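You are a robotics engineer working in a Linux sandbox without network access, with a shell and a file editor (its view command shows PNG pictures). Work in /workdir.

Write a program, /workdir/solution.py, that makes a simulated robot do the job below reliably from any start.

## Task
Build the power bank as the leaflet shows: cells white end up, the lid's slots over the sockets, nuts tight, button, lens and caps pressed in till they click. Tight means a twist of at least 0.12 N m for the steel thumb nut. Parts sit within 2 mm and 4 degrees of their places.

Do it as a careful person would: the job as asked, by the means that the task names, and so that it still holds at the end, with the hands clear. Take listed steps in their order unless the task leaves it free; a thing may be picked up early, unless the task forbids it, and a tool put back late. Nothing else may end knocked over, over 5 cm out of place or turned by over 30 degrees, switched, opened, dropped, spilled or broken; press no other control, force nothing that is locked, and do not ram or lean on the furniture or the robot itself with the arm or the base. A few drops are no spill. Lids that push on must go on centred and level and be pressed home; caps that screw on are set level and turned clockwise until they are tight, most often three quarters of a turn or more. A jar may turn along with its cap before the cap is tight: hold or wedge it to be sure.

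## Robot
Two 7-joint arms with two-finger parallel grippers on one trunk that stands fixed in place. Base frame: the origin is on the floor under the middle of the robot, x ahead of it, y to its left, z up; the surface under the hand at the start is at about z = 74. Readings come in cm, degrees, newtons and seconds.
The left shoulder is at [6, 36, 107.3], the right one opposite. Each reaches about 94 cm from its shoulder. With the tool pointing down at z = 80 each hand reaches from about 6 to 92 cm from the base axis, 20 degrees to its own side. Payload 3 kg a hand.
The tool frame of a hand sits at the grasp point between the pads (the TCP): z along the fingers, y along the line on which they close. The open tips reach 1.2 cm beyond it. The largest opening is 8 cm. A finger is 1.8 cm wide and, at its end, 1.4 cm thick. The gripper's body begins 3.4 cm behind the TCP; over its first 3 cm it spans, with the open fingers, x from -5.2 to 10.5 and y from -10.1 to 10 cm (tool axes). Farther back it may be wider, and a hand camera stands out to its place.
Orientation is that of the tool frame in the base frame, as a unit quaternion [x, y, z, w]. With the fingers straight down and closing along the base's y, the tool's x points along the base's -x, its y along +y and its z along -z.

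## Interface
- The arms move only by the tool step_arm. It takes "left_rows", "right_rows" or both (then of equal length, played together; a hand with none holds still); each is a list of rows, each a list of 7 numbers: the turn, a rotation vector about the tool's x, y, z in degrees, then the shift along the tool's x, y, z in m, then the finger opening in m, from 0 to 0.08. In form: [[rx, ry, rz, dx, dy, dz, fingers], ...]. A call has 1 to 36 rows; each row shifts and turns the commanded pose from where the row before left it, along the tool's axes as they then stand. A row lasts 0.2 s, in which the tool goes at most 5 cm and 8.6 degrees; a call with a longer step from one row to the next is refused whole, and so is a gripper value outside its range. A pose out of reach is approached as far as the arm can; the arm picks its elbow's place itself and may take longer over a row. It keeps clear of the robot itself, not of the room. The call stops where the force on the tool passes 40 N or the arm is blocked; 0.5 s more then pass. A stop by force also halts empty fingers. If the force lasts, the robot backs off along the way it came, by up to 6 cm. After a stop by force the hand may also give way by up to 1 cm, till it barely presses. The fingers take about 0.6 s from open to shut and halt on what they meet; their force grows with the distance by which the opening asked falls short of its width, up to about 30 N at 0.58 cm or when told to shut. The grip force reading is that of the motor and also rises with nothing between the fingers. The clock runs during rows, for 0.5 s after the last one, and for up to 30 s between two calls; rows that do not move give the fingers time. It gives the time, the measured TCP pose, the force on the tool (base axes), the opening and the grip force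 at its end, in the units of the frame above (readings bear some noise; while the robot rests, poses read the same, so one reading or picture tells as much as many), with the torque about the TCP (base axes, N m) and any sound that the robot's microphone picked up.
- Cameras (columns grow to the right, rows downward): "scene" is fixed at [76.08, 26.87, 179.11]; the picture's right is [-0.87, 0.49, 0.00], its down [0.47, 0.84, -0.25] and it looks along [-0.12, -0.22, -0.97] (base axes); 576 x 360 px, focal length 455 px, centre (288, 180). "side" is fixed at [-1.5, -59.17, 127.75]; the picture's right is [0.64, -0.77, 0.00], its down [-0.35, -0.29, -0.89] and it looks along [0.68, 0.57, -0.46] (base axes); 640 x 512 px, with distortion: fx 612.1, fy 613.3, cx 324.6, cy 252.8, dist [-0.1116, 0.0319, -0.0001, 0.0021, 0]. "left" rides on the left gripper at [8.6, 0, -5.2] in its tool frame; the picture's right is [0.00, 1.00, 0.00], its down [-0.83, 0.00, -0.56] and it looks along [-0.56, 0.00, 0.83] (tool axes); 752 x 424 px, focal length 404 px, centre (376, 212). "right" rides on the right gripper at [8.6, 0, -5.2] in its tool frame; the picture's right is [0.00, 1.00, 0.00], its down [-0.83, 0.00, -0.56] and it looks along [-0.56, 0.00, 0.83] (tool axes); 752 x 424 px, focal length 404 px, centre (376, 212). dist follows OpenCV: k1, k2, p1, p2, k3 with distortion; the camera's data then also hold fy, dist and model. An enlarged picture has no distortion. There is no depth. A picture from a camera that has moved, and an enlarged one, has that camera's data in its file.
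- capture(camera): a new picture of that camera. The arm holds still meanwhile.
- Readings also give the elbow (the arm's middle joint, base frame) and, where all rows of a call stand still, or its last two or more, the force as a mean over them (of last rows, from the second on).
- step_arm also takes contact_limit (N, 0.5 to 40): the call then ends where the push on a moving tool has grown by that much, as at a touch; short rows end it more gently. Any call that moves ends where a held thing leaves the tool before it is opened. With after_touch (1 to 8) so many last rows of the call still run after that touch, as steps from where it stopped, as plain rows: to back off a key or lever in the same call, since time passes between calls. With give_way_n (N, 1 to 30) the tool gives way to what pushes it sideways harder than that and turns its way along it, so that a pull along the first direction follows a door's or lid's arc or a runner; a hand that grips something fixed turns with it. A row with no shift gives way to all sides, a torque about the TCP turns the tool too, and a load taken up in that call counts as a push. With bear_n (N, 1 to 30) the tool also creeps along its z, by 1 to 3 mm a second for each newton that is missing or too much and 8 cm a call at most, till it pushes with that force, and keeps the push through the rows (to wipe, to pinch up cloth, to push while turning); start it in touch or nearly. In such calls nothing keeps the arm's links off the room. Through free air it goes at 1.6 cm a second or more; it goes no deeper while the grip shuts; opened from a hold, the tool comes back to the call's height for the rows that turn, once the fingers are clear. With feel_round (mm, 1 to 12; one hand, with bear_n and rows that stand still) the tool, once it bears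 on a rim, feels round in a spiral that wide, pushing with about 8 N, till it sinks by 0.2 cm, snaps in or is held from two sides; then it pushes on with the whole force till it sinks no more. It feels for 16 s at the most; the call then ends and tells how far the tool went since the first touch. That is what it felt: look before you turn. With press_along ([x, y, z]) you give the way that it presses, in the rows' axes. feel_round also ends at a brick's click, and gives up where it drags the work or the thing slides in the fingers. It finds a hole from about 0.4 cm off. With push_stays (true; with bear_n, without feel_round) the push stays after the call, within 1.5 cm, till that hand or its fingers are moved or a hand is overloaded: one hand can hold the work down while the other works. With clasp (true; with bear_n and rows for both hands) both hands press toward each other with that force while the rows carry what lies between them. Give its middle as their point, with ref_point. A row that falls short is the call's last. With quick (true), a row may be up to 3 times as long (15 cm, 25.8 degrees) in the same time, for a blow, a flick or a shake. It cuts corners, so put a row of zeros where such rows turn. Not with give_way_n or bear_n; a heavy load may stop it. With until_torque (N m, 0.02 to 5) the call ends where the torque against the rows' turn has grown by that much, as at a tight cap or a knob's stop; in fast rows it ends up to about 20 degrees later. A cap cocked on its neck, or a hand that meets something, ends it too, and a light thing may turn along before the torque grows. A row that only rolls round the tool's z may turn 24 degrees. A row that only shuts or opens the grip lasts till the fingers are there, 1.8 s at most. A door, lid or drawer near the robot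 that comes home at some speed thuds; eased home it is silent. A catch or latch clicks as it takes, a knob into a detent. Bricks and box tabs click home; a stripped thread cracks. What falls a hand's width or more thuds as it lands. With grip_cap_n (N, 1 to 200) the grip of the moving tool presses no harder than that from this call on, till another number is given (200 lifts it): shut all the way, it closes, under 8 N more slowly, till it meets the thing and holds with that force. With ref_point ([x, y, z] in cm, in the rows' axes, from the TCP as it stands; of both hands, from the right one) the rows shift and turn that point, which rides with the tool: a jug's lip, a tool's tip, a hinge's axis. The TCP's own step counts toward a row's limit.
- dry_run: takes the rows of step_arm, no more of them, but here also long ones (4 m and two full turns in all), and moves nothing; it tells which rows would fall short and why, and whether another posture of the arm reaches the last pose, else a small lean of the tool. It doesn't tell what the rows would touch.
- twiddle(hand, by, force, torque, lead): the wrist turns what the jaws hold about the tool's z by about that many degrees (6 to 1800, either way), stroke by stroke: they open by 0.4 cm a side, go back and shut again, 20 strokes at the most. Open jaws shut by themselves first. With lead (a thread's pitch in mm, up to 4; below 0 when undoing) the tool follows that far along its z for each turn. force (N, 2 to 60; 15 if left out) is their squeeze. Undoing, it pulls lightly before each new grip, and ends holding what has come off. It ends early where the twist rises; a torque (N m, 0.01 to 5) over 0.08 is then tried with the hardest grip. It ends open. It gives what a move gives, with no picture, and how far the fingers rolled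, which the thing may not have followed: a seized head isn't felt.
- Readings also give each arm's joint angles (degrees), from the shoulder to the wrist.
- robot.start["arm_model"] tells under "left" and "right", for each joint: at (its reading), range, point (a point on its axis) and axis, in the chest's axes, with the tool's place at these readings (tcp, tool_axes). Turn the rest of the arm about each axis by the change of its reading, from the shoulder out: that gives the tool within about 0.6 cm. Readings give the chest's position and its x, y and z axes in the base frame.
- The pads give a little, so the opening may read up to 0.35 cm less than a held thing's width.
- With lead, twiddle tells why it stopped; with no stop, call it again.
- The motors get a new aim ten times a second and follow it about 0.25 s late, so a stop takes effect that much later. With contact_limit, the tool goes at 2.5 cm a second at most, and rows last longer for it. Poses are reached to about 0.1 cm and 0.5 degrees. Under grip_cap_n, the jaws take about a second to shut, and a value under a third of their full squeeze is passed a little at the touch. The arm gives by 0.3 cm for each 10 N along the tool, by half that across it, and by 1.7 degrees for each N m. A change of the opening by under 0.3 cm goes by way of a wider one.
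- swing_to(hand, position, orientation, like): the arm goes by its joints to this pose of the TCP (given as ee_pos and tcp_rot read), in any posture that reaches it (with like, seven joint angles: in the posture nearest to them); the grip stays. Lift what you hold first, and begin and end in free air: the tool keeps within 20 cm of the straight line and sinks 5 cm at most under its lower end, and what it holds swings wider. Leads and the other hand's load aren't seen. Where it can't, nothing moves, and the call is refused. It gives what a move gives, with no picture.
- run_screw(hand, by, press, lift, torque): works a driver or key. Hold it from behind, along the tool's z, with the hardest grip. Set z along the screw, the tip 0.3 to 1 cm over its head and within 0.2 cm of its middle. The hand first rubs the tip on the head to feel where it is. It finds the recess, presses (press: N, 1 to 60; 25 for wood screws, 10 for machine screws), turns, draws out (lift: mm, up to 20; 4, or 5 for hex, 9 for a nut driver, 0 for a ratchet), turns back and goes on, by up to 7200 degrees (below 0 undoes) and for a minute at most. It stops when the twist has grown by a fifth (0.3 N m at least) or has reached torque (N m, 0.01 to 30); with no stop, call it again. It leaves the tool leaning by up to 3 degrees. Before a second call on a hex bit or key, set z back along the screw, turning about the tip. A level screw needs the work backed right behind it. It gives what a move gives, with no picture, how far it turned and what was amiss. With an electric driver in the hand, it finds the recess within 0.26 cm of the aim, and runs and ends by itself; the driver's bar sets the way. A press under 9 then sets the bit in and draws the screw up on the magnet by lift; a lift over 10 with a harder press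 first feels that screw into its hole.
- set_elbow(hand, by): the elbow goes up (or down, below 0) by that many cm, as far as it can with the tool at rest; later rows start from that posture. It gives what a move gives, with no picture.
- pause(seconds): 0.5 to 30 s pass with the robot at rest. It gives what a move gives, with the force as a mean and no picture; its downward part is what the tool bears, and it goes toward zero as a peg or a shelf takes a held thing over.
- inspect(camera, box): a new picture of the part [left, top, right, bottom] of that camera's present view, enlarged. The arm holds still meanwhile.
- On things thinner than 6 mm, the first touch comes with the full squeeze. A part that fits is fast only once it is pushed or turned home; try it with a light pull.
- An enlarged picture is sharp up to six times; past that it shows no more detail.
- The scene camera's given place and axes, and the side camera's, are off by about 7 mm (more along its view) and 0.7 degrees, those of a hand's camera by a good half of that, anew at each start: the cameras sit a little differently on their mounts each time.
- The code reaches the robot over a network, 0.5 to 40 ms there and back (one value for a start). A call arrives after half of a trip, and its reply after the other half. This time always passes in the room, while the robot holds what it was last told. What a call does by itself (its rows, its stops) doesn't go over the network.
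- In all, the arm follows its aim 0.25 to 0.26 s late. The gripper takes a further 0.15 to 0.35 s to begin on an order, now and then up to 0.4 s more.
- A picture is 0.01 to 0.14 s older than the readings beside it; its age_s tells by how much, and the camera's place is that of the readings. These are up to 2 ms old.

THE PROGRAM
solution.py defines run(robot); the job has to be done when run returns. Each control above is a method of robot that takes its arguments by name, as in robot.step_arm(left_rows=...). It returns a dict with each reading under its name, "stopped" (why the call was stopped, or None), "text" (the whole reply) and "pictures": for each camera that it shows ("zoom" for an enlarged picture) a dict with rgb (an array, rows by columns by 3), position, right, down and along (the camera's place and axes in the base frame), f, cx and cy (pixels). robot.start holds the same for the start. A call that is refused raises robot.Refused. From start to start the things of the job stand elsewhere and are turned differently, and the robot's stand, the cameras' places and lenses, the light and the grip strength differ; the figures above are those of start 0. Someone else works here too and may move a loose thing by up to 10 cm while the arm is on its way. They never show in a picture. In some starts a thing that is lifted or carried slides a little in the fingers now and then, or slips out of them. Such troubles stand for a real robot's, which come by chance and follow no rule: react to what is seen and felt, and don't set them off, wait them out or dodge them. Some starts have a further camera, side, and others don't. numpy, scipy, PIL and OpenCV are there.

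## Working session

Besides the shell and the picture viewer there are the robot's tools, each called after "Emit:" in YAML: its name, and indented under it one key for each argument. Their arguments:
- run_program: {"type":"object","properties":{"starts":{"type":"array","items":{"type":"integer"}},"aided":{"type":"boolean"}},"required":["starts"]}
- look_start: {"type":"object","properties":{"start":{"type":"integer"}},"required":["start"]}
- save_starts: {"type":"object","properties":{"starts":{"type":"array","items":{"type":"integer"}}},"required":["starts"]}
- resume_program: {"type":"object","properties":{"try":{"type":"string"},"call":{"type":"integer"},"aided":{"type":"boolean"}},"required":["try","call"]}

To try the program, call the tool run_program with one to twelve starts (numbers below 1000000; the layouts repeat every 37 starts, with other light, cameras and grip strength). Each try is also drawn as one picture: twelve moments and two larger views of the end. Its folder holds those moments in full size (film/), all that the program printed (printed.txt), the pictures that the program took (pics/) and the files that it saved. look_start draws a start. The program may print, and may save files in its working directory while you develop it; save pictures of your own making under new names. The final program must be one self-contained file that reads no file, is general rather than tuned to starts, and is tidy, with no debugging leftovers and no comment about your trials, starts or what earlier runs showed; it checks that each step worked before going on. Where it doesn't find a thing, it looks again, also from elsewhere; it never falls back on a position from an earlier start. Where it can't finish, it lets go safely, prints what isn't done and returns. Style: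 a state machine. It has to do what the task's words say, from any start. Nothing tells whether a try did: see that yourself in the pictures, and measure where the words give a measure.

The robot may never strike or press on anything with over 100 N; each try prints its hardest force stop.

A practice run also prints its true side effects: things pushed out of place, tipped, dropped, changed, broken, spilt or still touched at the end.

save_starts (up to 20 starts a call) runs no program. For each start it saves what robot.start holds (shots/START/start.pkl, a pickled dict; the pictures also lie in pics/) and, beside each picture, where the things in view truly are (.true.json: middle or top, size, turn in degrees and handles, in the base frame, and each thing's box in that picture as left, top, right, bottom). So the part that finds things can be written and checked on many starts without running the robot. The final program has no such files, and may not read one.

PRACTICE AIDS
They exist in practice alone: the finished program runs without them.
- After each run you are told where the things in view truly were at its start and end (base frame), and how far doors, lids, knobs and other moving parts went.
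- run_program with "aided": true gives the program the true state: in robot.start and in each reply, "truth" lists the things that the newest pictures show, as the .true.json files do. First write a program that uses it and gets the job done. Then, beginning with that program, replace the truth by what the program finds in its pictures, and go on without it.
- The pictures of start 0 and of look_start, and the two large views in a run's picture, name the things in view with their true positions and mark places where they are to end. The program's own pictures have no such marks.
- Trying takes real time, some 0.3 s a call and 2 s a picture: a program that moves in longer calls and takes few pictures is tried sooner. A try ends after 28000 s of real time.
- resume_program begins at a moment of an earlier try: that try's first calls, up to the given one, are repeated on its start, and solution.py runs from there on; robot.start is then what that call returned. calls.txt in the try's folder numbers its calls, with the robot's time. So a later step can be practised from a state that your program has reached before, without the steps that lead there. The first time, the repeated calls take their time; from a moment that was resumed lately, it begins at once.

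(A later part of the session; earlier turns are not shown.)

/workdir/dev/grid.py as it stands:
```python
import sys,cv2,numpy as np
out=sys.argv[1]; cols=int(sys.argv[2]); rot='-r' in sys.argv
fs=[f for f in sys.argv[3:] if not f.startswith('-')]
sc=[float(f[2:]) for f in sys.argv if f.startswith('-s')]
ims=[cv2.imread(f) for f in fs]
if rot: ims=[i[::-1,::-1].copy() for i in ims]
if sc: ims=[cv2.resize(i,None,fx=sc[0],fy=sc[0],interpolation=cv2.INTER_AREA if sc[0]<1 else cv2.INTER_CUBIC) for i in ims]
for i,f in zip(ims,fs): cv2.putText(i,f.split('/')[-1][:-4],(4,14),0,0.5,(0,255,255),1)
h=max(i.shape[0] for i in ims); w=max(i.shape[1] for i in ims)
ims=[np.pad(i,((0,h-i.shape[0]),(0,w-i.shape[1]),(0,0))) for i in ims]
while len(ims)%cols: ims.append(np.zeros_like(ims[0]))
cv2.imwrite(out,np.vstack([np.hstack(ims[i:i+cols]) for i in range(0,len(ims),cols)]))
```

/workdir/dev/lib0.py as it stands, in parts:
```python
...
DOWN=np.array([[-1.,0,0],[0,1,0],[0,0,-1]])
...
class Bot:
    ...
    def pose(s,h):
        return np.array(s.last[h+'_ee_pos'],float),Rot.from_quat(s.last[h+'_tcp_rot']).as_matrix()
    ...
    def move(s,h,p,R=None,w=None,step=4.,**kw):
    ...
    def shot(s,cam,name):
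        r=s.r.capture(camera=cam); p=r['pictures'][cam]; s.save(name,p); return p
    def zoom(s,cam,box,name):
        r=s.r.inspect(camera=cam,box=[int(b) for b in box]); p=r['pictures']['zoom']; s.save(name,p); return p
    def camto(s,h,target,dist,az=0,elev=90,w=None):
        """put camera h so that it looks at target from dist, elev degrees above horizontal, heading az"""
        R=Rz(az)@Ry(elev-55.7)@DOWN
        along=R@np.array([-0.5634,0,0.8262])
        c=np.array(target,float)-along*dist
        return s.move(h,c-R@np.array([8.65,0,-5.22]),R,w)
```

View /workdir/v/a.png

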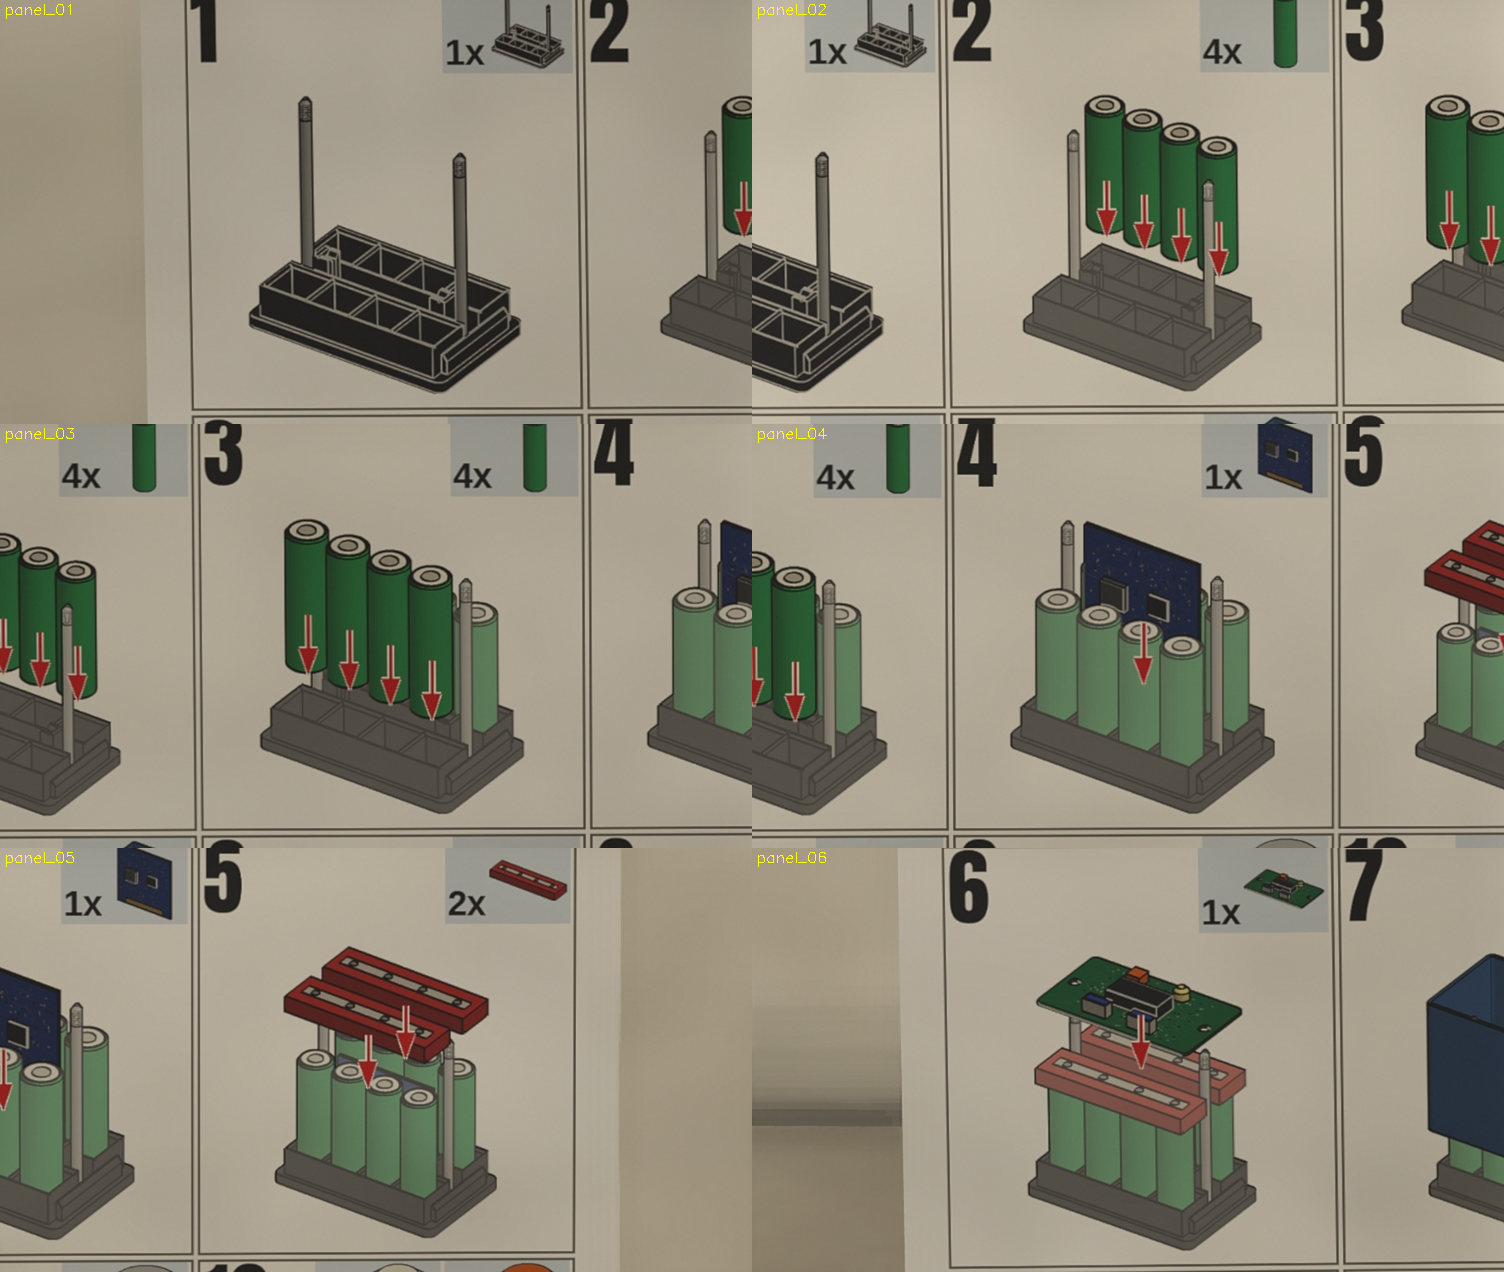

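View /workdir/v/b.png

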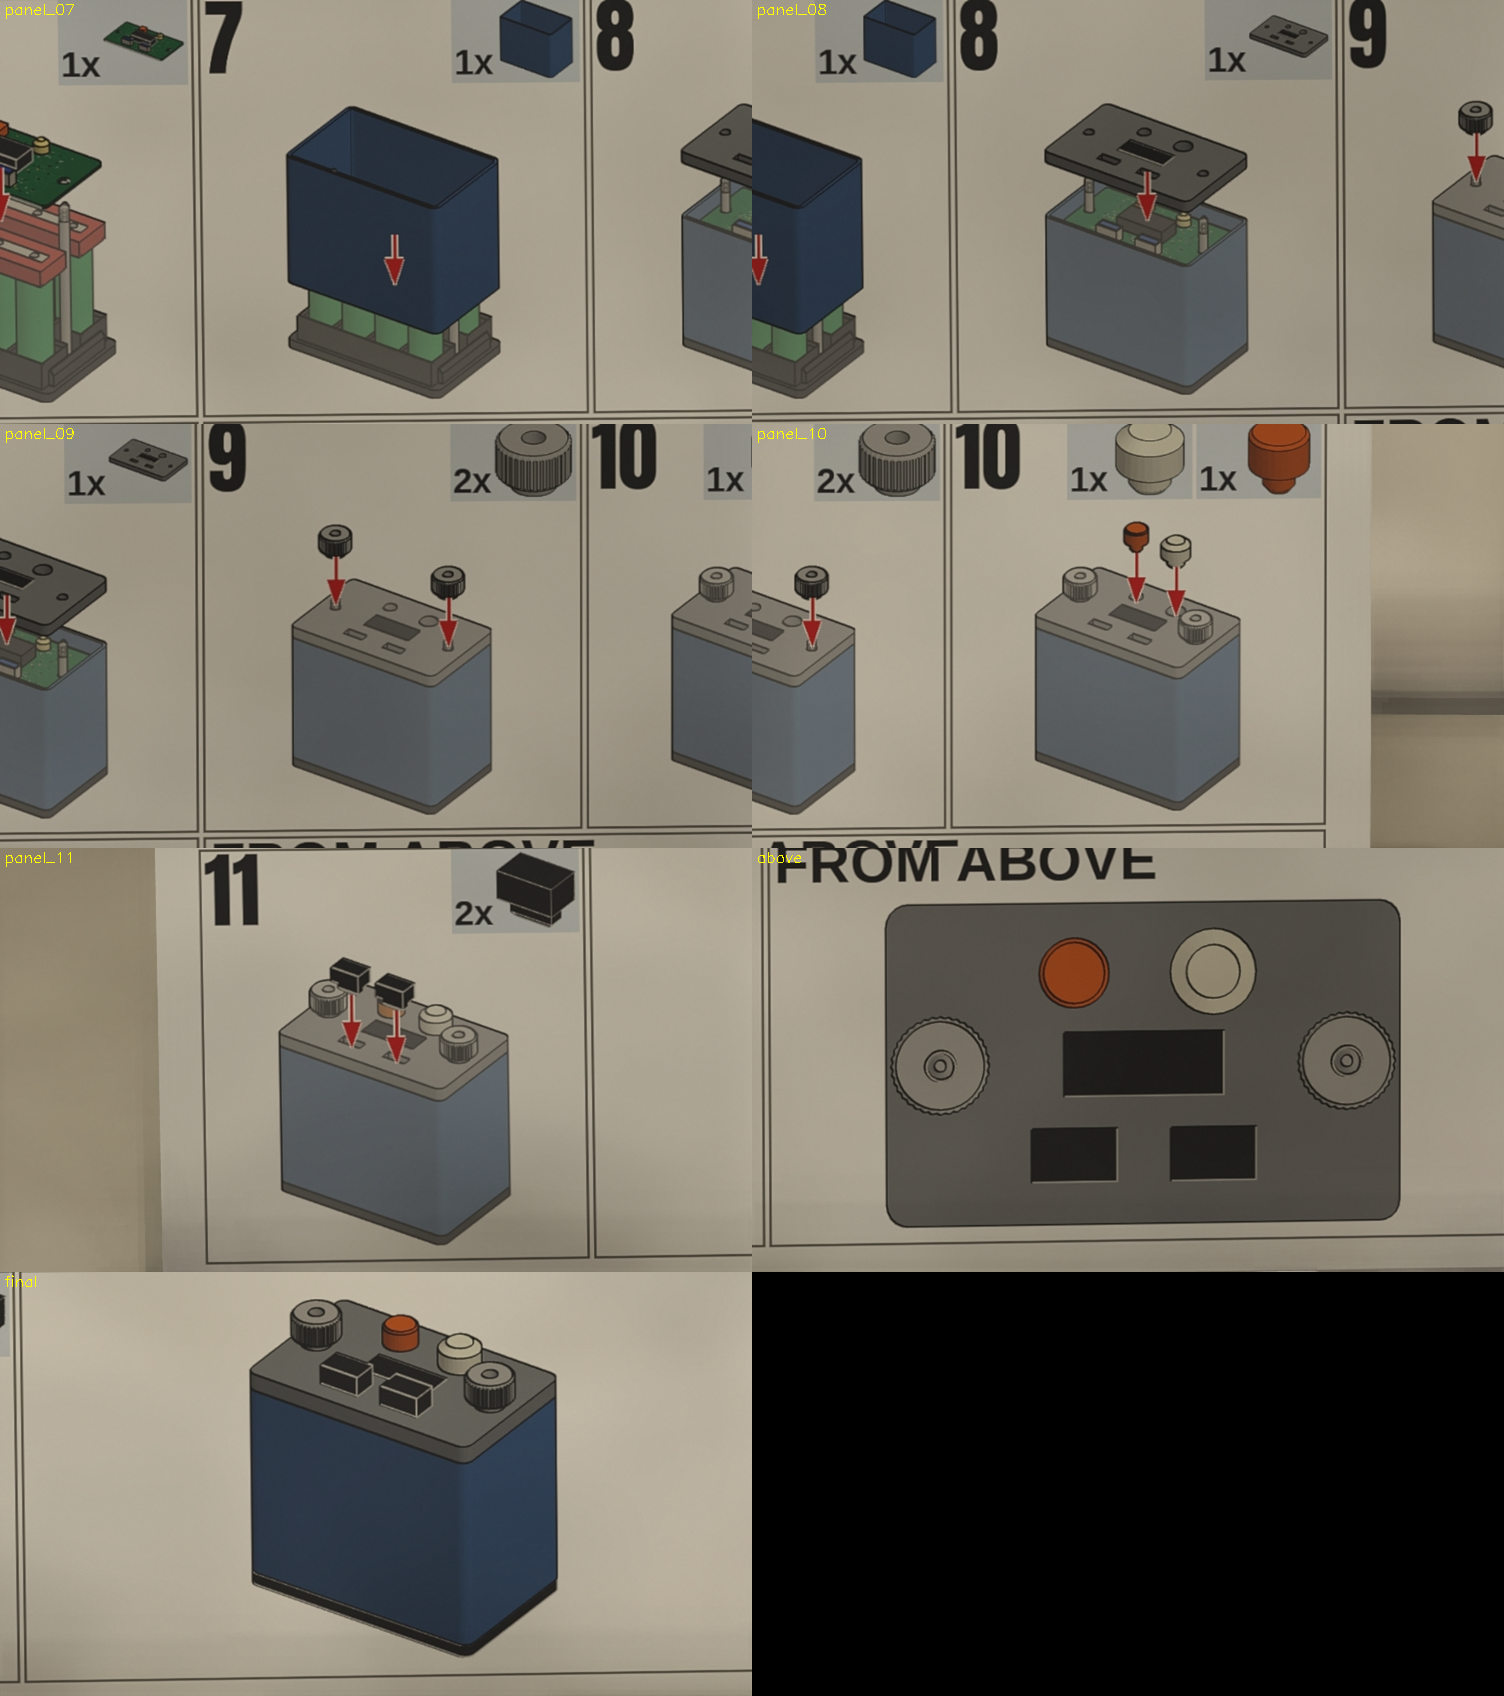

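```bash
cd /workdir; R=runs/005_start0; python3 dev/grid.py v/a.png 2 -r $R/base_a.png $R/base_az.png $R/base_b.png $R/base_bz.png $R/base_c.png $R/base_cz.png;  python3 dev/grid.py v/b.png 2 -r $R/{sb,up,lid,bar,btn,nut}_az.png $R/btn_a.png $R/nut_a.png
```

```text
(no output)
```

View /workdir/v/a.png

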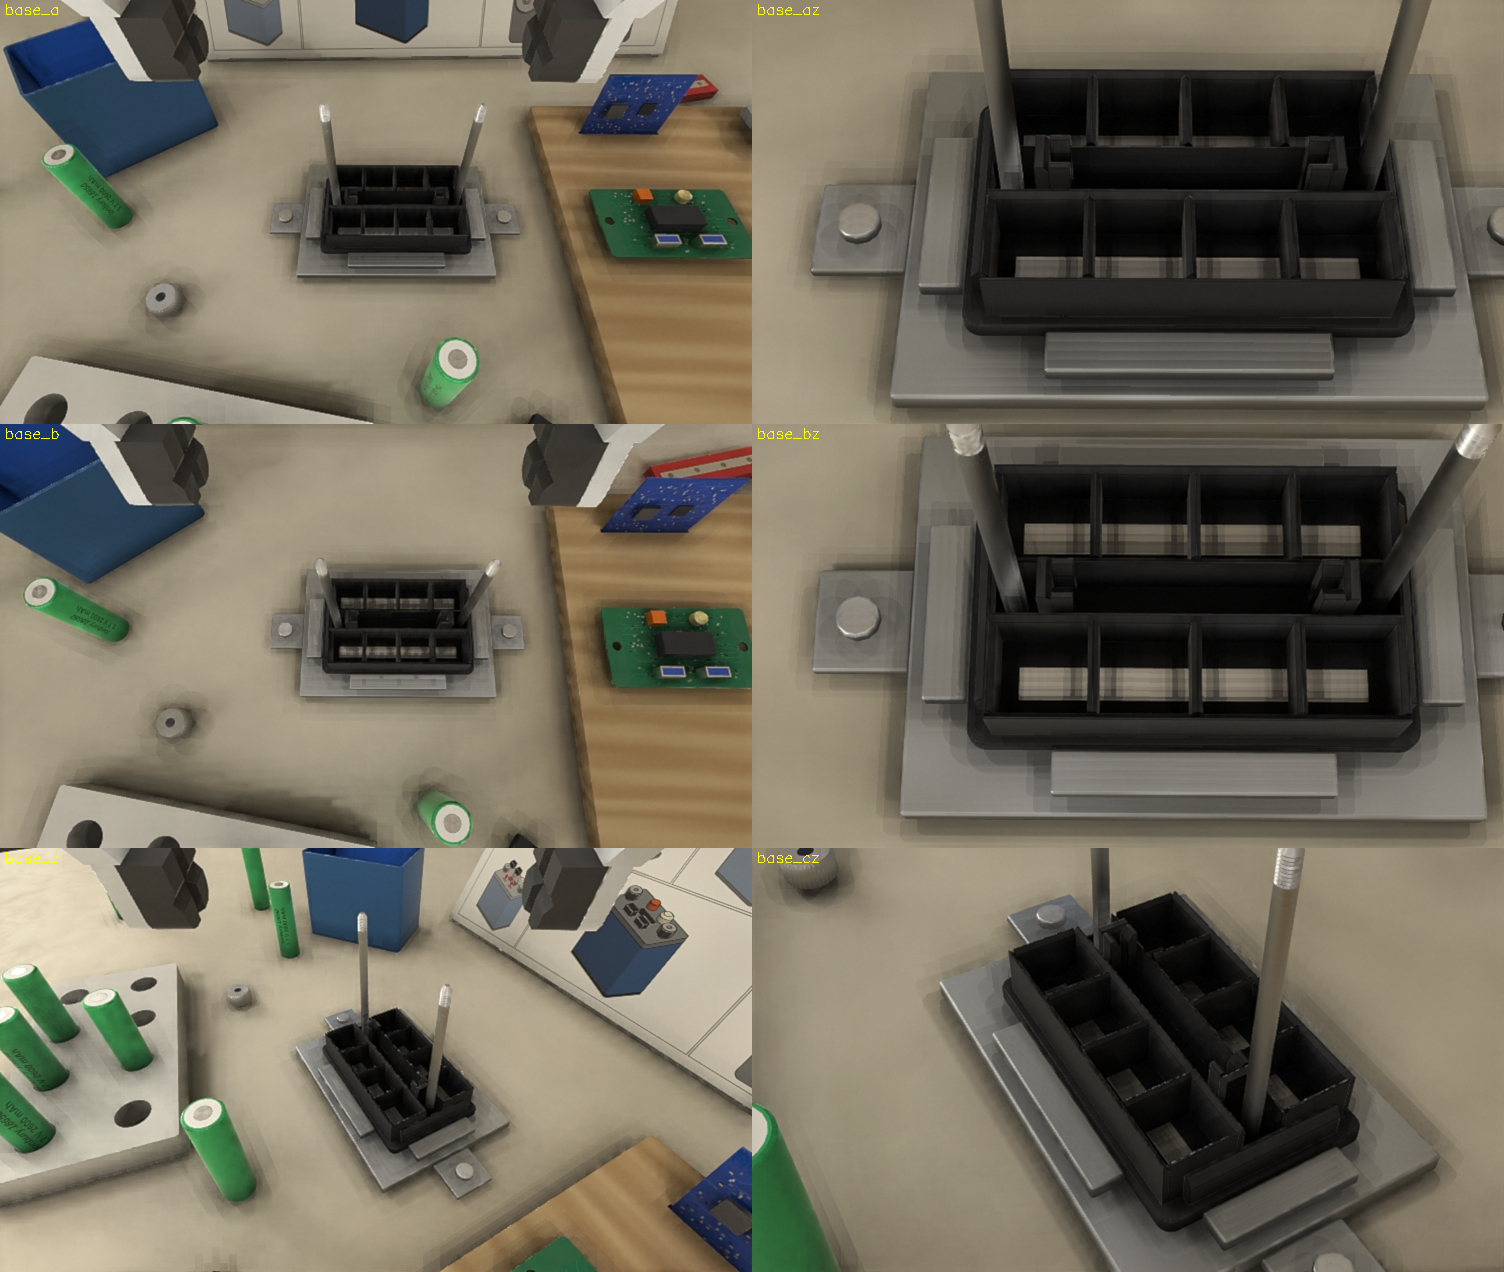

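View /workdir/v/b.png

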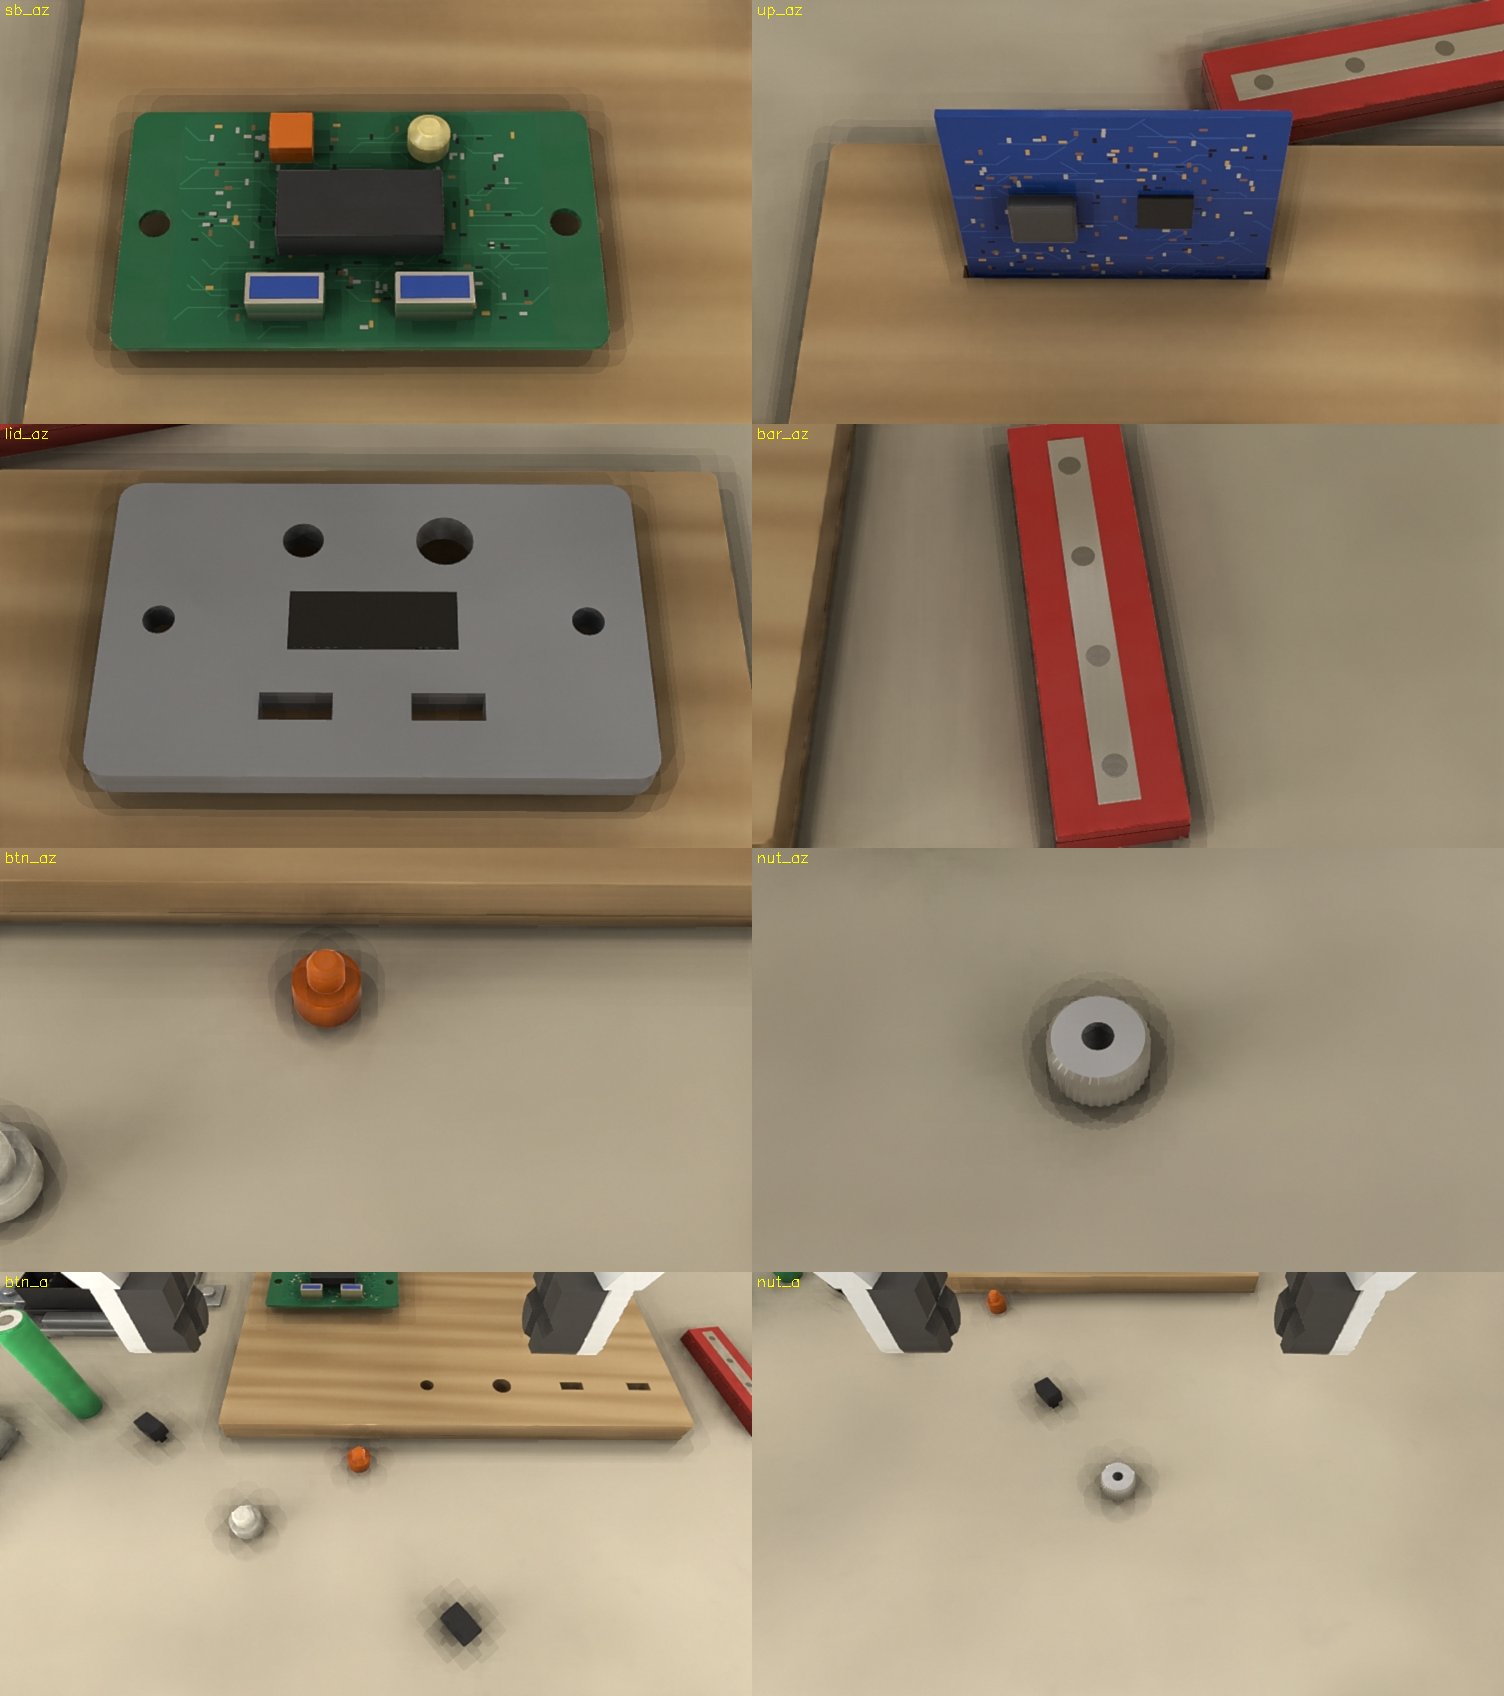

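```bash
cd /workdir; cat > dev/e2.py <<'E'
import time
def frame(z,x):
    z=np.array(z,float);z/=np.linalg.norm(z);x=np.array(x,float);x-=z*(x@z);x/=np.linalg.norm(x)
    return np.array([x,np.cross(z,x),z]).T
def run(robot):
    b=Bot(robot)
    t=time.time()
    b.move('left',[55,15,102],frame([0,-1,0],[-1,0,0]),w=2)
    print(b.last['text'])
    b.move('right',[55,-15,102],frame([0,1,0],[-1,0,0]),w=2)
    b.move('right',[55,-15,102],frame([0,1,0],[0,0,1]),w=2)
    print(b.last['text'])
    print(time.time()-t);t=time.time()
    b.shot('right','r0');b.shot('left','l0');b.shot('scene','s0');b.shot('side','d0')
    print(time.time()-t);t=time.time()
    b.move('left',[55,4,102]); b.move('right',[55,-4,102])
    b.shot('right','r1');b.shot('left','l1')
    b.move('left',[55,1.5,102],frame([0,-1,0],[-1,0,0])); b.move('right',[55,-1.5,102],frame([0,1,0],[0,0,1]))
    b.shot('right','r2');b.shot('left','l2')
    b.zoom('right',[251,282,501,424],'r2z');b.zoom('left',[251,282,501,424],'l2z')
    b.move('right',[55,-1.5,102],frame([0,1,0],[0,0,1]),w=4)
    b.move('right',[55,0,102],frame([0,1,0],[0,0,1]),w=4)
    print(b.last['text'])
    b.shot('right','r3');b.shot('left','l3');b.shot('scene','s3');b.shot('side','d3')
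    print(time.time()-t);t=time.time()
E
cat dev/lib0.py dev/e2.py > solution.py
```

```text
(no output)
```

Emit:
run_program:
  starts: [0]
  aided: true

```text
start 0: the program ran to its end; ended at 15 s after 23 calls; force stops 0; side effects: none; picture: runs/006_start0/film.png
truly, at the start (base frame, cm): lithium cell middle [56.5, 39.7, 77.2], turned 61.0 degrees; lithium cell middle [51.1, 18.5, 77.6], turned -53.0 degrees; lithium cell middle [50.4, 14.1, 77.6], turned -6.0 degrees; lithium cell middle [49.6, 9.8, 77.6], turned 41.0 degrees; lithium cell middle [69.9, 34.7, 77.2], turned 99.0 degrees; lithium cell middle [69.1, 23.9, 77.2], turned -16.0 degrees; lithium cell middle [55.1, 13.3, 77.6], turned -178.0 degrees; lithium cell middle [58.2, 2.9, 77.2], turned -129.0 degrees; upright charging board middle [76.2, -12.0, 77.4], turned -90.0 degrees; contact bar middle [60.7, -37.9, 74.4], turned 8.0 degrees; contact bar middle [81.7, -18.2, 74.4], turned 103.0 degrees; socket board middle [67.5, -12.0, 76.7], turned -90.0 degrees; aluminium sleeve middle [77.5, 24.6, 77.9], turned -53.0 degrees; power bank lid middle [74.5, -26.0, 76.5], turned -90.0 degrees; steel thumb nut middle [62.9, 18.7, 74.6], turned 131.0 degrees; steel thumb nut middle [39.2, -23.0, 74.6], turned -148.0 degrees
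truly, at the end (base frame, cm): lithium cell middle [56.5, 39.7, 77.2], turned 61.0 degrees; lithium cell middle [51.1, 18.5, 77.6], turned -53.0 degrees; lithium cell middle [50.4, 14.1, 77.6], turned -6.0 degrees; lithium cell middle [49.6, 9.8, 77.6], turned 41.0 degrees; lithium cell middle [69.9, 34.7, 77.2], turned 99.0 degrees; lithium cell middle [69.1, 23.9, 77.2], turned -16.0 degrees; lithium cell middle [55.1, 13.3, 77.6], turned -178.0 degrees; lithium cell middle [58.2, 2.9, 77.2], turned -129.0 degrees; upright charging board middle [76.2, -12.0, 77.4], turned -90.0 degrees; contact bar middle [60.7, -37.9, 74.4], turned 8.0 degrees; contact bar middle [81.7, -18.2, 74.4], turned 103.0 degrees; socket board middle [67.5, -12.0, 76.7], turned -90.0 degrees; aluminium sleeve middle [77.5, 24.6, 77.9], turned -53.0 degrees; power bank lid middle [74.5, -26.0, 76.5], turned -90.0 degrees; steel thumb nut middle [62.9, 18.7, 74.6], turned 131.0 degrees; steel thumb nut middle [39.2, -23.0, 74.6], turned -148.0 degrees
_gripper_force: 0.1
right_joint angles: [15.5, -0.5, 7.9, 117.7, 0.1, 62.8, 23.3]
right_elbow: [13.31, -32.75, 139.09]
left joints allow a turn about the tool's z of: [150.0, -170.0]
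chest position: [-0.04, 0.01, 107.29]
chest axes: [[1.0, 0.0, 0.0002], [0.0, 1.0, -0.0001], [-0.0002, 0.0001, 1.0]]
move right [ 55 -15 102] err [ 0.04  0.01 -0.02] [0.16 0.   0.  ] None []
move right [ 55 -15 102] err [ 0.09  0.05 -0.12] [-0.23 -0.    0.  ] None []
time_s: 8.9
left_ee_pos: [54.92, 15.0, 102.05]
left_tcp_rot: [0.001, -0.706, 0.708, 0.001]
left_ft_force: [-0.7, -0.4, 0.5]
left_ft_torque: [0.0, 0.01, -0.01]
left_width: 1.96
left_gripper_force: 0.0
left_joint angles: [15.1, 13.8, -15.3, 132.1, 92.3, 93.0, -55.2]
left_elbow: [21.51, 33.86, 136.08]
right_ee_pos: [55.09, -14.95, 101.88]
right_tcp_rot: [0.501, 0.499, 0.501, -0.499]
right_ft_force: [0.2, 0.7, -0.1]
right_ft_torque: [-0.02, 0.0, 0.02]
right_width: 2.05
right_gripper_force: 0.1
right_joint angles: [3.1, 13.6, -2.7, 131.8, 90.9, 90.2, 34.5]
right_elbow: [21.44, -35.79, 135.85]
right joints allow a turn about the tool's z of: [80.0, -240.0]
chest position: [-0.02, -0.0, 107.29]
chest axes: [[1.0, 0.0, 0.0], [0.0, 1.0, 0.0], [0.0, 0.0, 1.0]]
7.722995281219482
5.215718030929565
move left [ 55   4 102] err [0.08 0.08 0.1 ] [-0.    0.08  0.08] None []
move right [ 55  -4 102] err [-0.06 -0.01 -0.05] [0.29 0.06 0.17] None []
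move left [ 55.    1.5 102. ] err [ 0.06 -0.04 -0.05] [ 0.08  0.   -0.16] None []
move right [ 55.   -1.5 102. ] err [0.12 0.02 0.07] [-0.    0.11 -0.11] None []
move right [ 55.   -1.5 102. ] err [-0.08  0.    0.02] [ 0.06 -0.29  0.06] None []
move right [ 55   0 102] err [ 0.   -0.04 -0.01] [0.06 0.4  0.29] None []
time_s: 15.0
left_ee_pos: [55.05, 1.51, 101.96]
left_tcp_rot: [0.001, -0.707, 0.708, 0.001]
left_ft_force: [-0.4, 0.4, -1.0]
left_ft_torque: [0.02, 0.0, -0.01]
left_width: 1.96
left_gripper_force: 0.0
left_joint angles: [23.2, 16.5, -6.2, 127.6, 105.2, 81.4, -54.8]
left_elbow: [21.71, 30.18, 135.41]
right_ee_pos: [55.0, -0.04, 101.99]
right_tcp_rot: [-0.499, -0.497, -0.5, 0.503]
right_ft_force: [0.6, 0.0, -0.2]
right_ft_torque: [0.02, -0.03, 0.0]
right_width: 4.03
right_gripper_force: 0.0
right_joint angles: [12.7, 17.1, 6.8, 126.5, 104.7, 77.6, 34.7]
right_elbow: [22.58, -31.31, 135.04]
right joints allow a turn about the tool's z of: [80.0, -240.0]
chest position: [-0.02, -0.01, 107.29]
chest axes: [[1.0, 0.0, 0.0], [0.0, 1.0, 0.0001], [0.0, -0.0001, 1.0]]
14.41168737411499
```

```bash
cd /workdir; R=$(ls -d runs/* | tail -1); cat $R/printed.txt | grep -v chest; python3 dev/grid.py v/a.png 2 $R/{r0,l0,r1,l1,r2,l2,r2z,l2z}.png;  python3 dev/grid.py v/b.png 2 $R/{r3,l3,s3,d3}.png
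```

```text
move left [ 55  15 102] err [-0.09  0.    0.11] [0.16 0.   0.  ] None []
time_s: 3.0
left_ee_pos: [54.91, 15.0, 102.11]
left_tcp_rot: [0.0, -0.706, 0.708, 0.0]
left_ft_force: [-0.4, 0.5, 0.0]
left_ft_torque: [0.02, 0.03, 0.0]
left_width: 1.96
left_gripper_force: 0.0
left_joint angles: [15.1, 13.8, -15.4, 132.0, 92.3, 93.0, -55.3]
left_elbow: [21.51, 33.86, 136.08]
right_ee_pos: [56.2, -14.26, 108.09]
right_tcp_rot: [0.0, 1.0, 0.0, 0.0]
right_ft_force: [-0.5, 0.0, -0.6]
right_ft_torque: [0.01, -0.02, -0.01]
right_width: 8.01
right_gripper_force: 0.1
right_joint angles: [15.5, -0.5, 7.9, 117.7, 0.1, 62.8, 23.3]
right_elbow: [13.31, -32.75, 139.09]
left joints allow a turn about the tool's z of: [150.0, -170.0]
move right [ 55 -15 102] err [ 0.04  0.01 -0.02] [0.16 0.   0.  ] None []
move right [ 55 -15 102] err [ 0.09  0.05 -0.12] [-0.23 -0.    0.  ] None []
time_s: 8.9
left_ee_pos: [54.92, 15.0, 102.05]
left_tcp_rot: [0.001, -0.706, 0.708, 0.001]
left_ft_force: [-0.7, -0.4, 0.5]
left_ft_torque: [0.0, 0.01, -0.01]
left_width: 1.96
left_gripper_force: 0.0
left_joint angles: [15.1, 13.8, -15.3, 132.1, 92.3, 93.0, -55.2]
left_elbow: [21.51, 33.86, 136.08]
right_ee_pos: [55.09, -14.95, 101.88]
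right_tcp_rot: [0.501, 0.499, 0.501, -0.499]
right_ft_force: [0.2, 0.7, -0.1]
right_ft_torque: [-0.02, 0.0, 0.02]
right_width: 2.05
right_gripper_force: 0.1
right_joint angles: [3.1, 13.6, -2.7, 131.8, 90.9, 90.2, 34.5]
right_elbow: [21.44, -35.79, 135.85]
right joints allow a turn about the tool's z of: [80.0, -240.0]
7.722995281219482
5.215718030929565
move left [ 55   4 102] err [0.08 0.08 0.1 ] [-0.    0.08  0.08] None []
move right [ 55  -4 102] err [-0.06 -0.01 -0.05] [0.29 0.06 0.17] None []
move left [ 55.    1.5 102. ] err [ 0.06 -0.04 -0.05] [ 0.08  0.   -0.16] None []
move right [ 55.   -1.5 102. ] err [0.12 0.02 0.07] [-0.    0.11 -0.11] None []
move right [ 55.   -1.5 102. ] err [-0.08  0.    0.02] [ 0.06 -0.29  0.06] None []
move right [ 55   0 102] err [ 0.   -0.04 -0.01] [0.06 0.4  0.29] None []
time_s: 15.0
left_ee_pos: [55.05, 1.51, 101.96]
left_tcp_rot: [0.001, -0.707, 0.708, 0.001]
left_ft_force: [-0.4, 0.4, -1.0]
left_ft_torque: [0.02, 0.0, -0.01]
left_width: 1.96
left_gripper_force: 0.0
left_joint angles: [23.2, 16.5, -6.2, 127.6, 105.2, 81.4, -54.8]
left_elbow: [21.71, 30.18, 135.41]
right_ee_pos: [55.0, -0.04, 101.99]
right_tcp_rot: [-0.499, -0.497, -0.5, 0.503]
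right_ft_force: [0.6, 0.0, -0.2]
right_ft_torque: [0.02, -0.03, 0.0]
right_width: 4.03
right_gripper_force: 0.0
right_joint angles: [12.7, 17.1, 6.8, 126.5, 104.7, 77.6, 34.7]
right_elbow: [22.58, -31.31, 135.04]
right joints allow a turn about the tool's z of: [80.0, -240.0]
14.41168737411499
```

View /workdir/v/a.png

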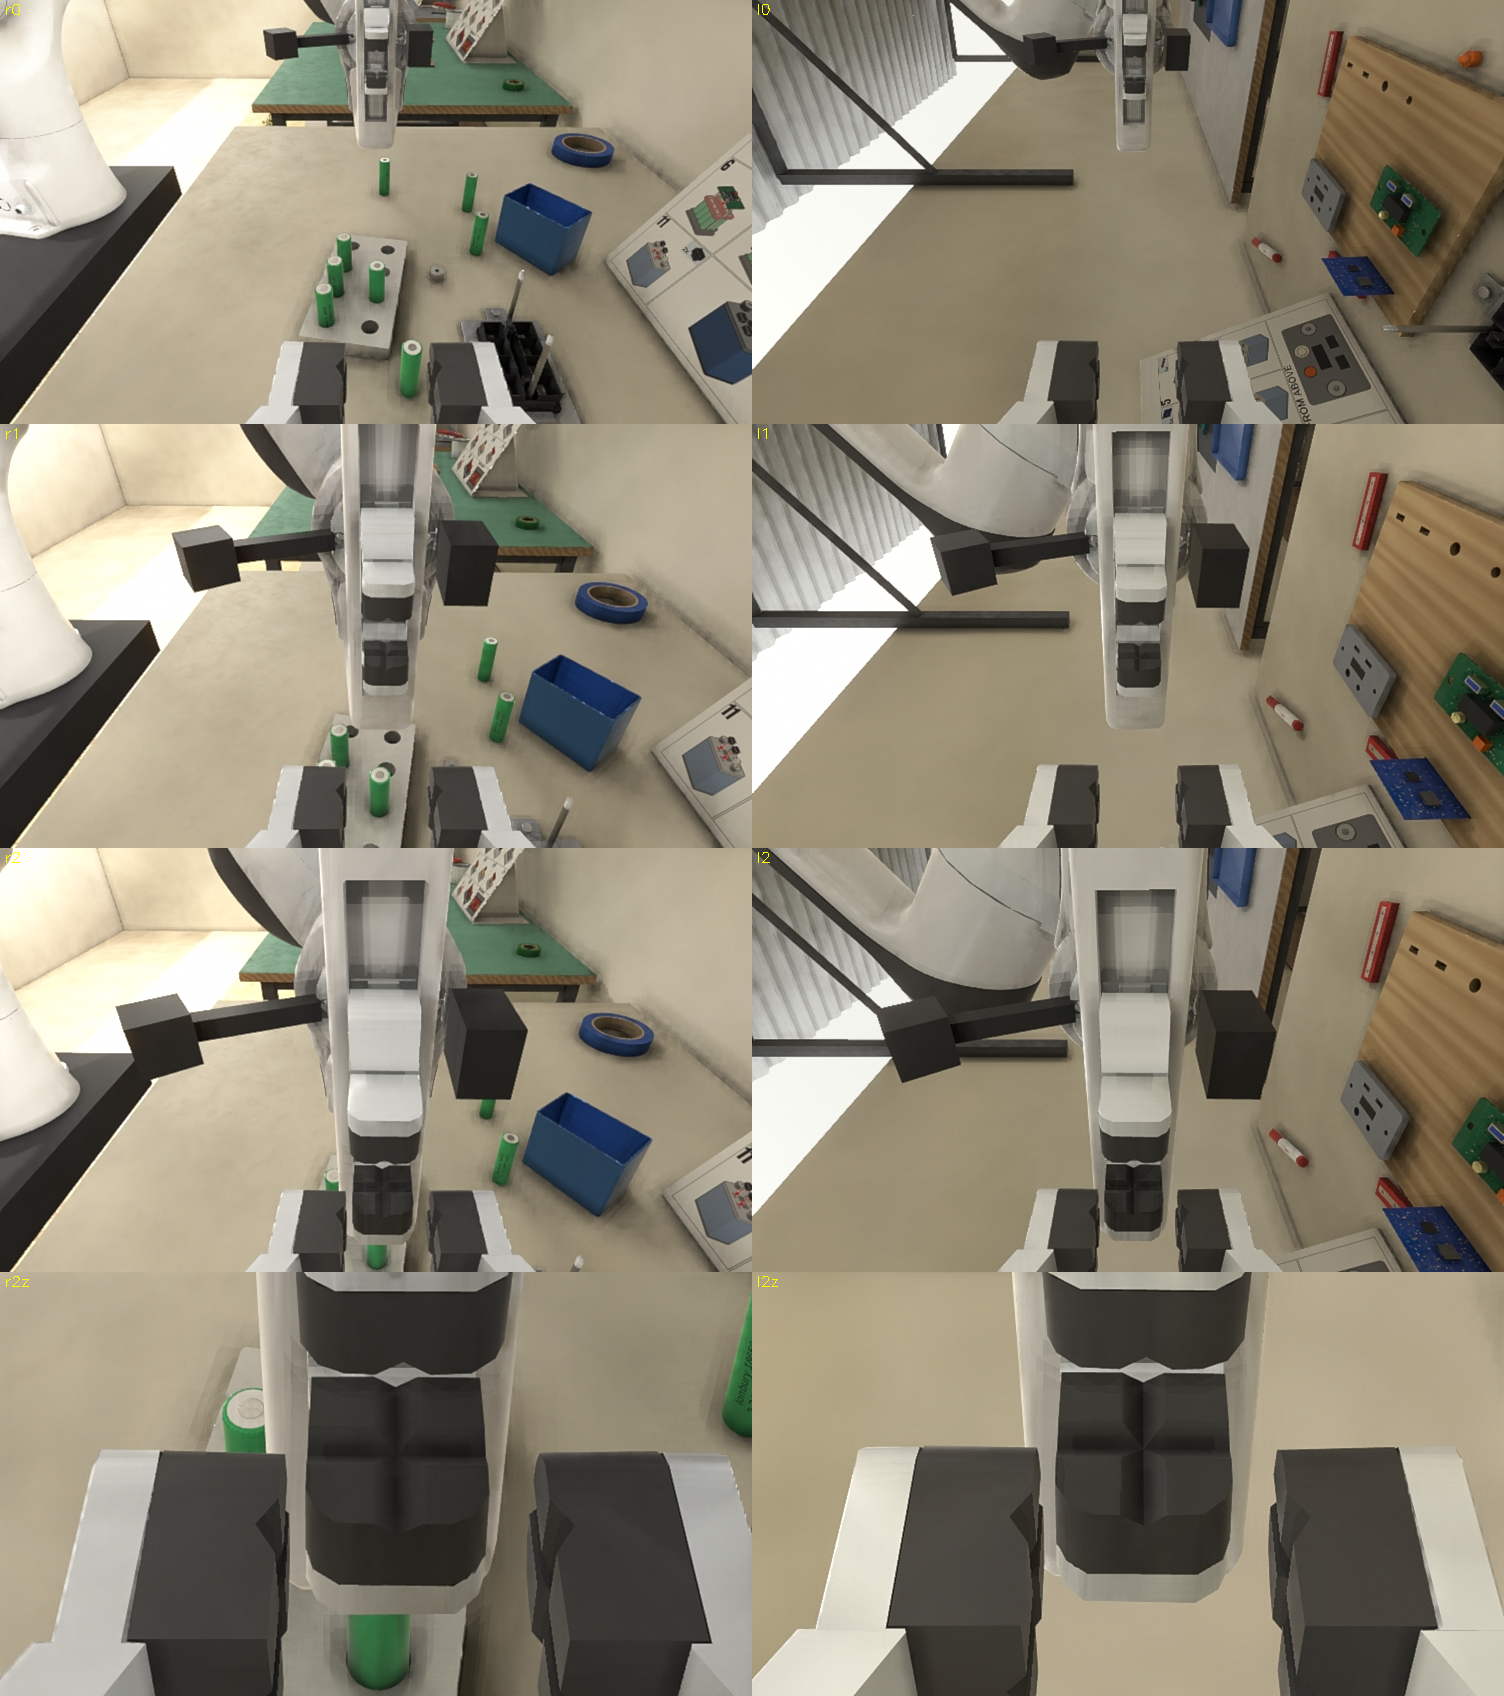

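View /workdir/v/b.png

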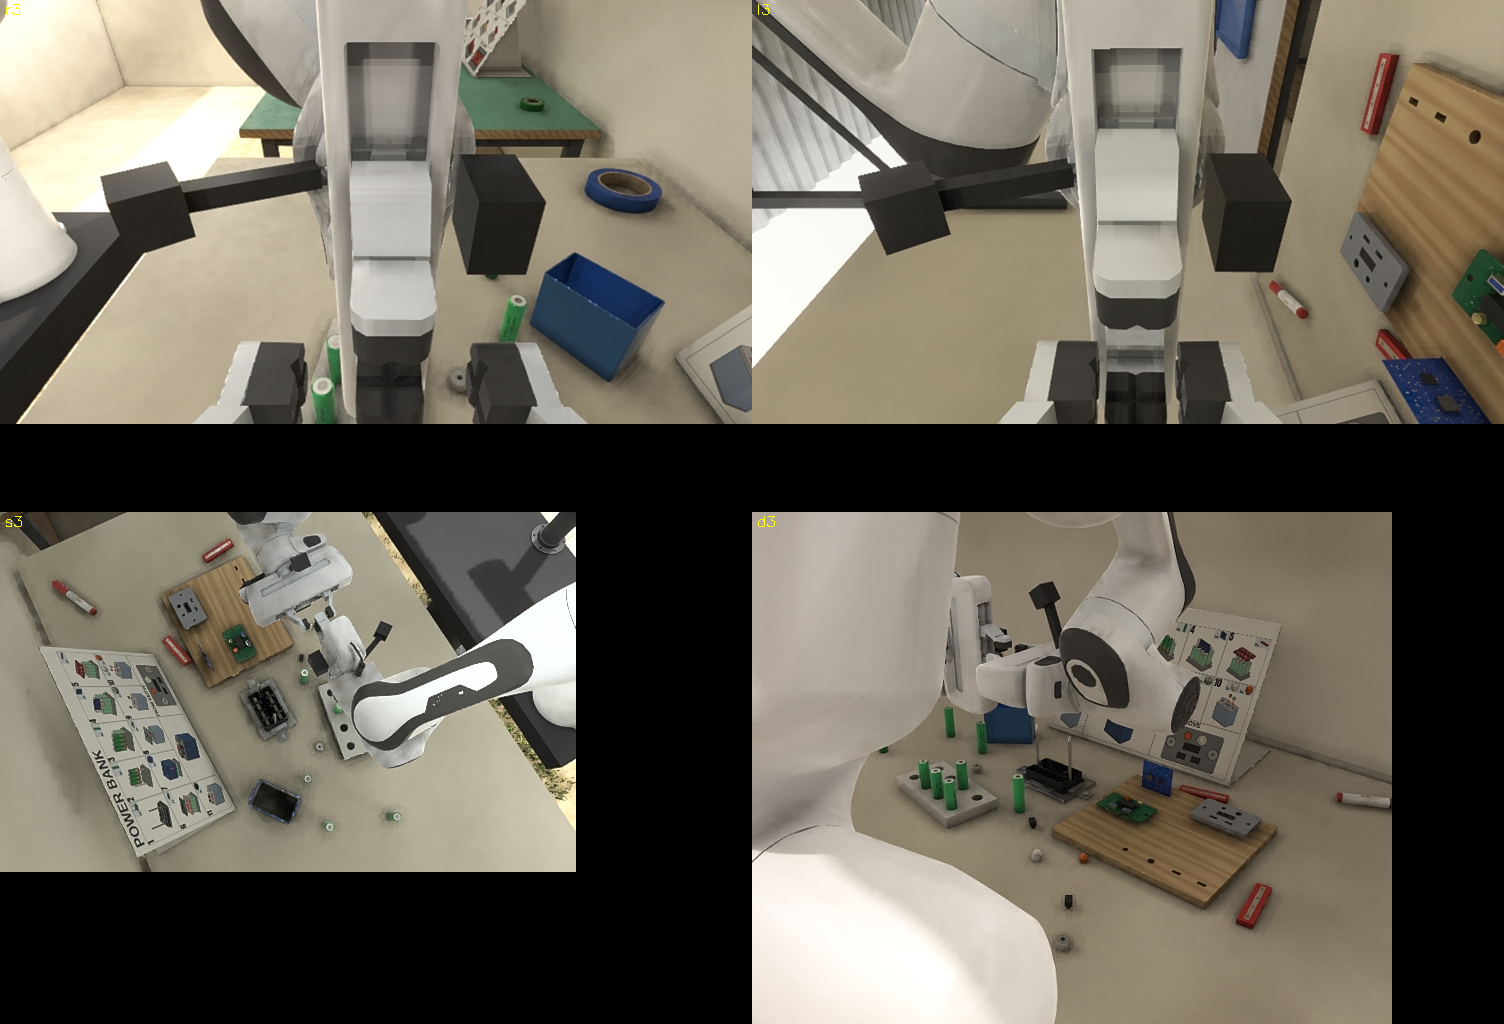

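```bash
cd /workdir; cat > dev/e3.py <<'E'
import time
def run(robot):
    b=Bot(robot)
    b.move('right',[66,-20,95],DOWN)
    def st(rows,tag,**k):
        b.last=robot.step_arm(right_rows=rows,**k)
        p,R=b.pose('right')
        print(tag,p,np.round(Rot.from_matrix(R@DOWN.T).as_rotvec(degrees=True),2),b.last['right_ft_force'],b.last['right_width'],b.last['time_s'],b.last['right_joint angles'])
    for i in range(4): st([[0,0,0,0,0,0,.08]],'zero')
    b.last=robot.pause(seconds=1); print(b.pose('right')[0])
    for i in range(6): st([[0,0,0,0,0.0005,0,.08]],'y+.05')
    for i in range(6): st([[0,0,0,0,0,0.0005,.08]],'z-.05')
    for i in range(4): st([[0,0,0,0,0.01,0,.08]],'y+1')
    for i in range(4): st([[0,0,0,0,-0.01,0,.08]]+[[0,0,0,0,0,0,.08]]*5,'y-1 hold')
    for i in range(4): st([[0,0,0,0,0,0.001,.08]]*10,'z-1 slow')
    for i in range(4): st([[0,0,0,0,0,-0.001,.08]]*10,'z+1 slow',contact_limit=5)
    for i in range(4): st([[0,0.3,0,0,0,0,.08]],'ry .3')
    k=0
    for az,el,d in [(0,56,22),(0,70,22),(0,45,24),(50,56,22),(-50,56,22),(-80,56,25),(80,56,25),(30,75,20),(-30,75,20),(120,56,22)]:
        b.camto('right',[74.5,-26,76.9],d,az,el)
        b.zoom('right',[226,127,526,297],f'cal{k}')
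        pickle.dump({a:v for a,v in b.last.items() if a!='pictures'},open(f'cal{k}_r.pkl','wb'))
        k+=1
E
cat dev/lib0.py dev/e3.py > solution.py
```

```text
(no output)
```

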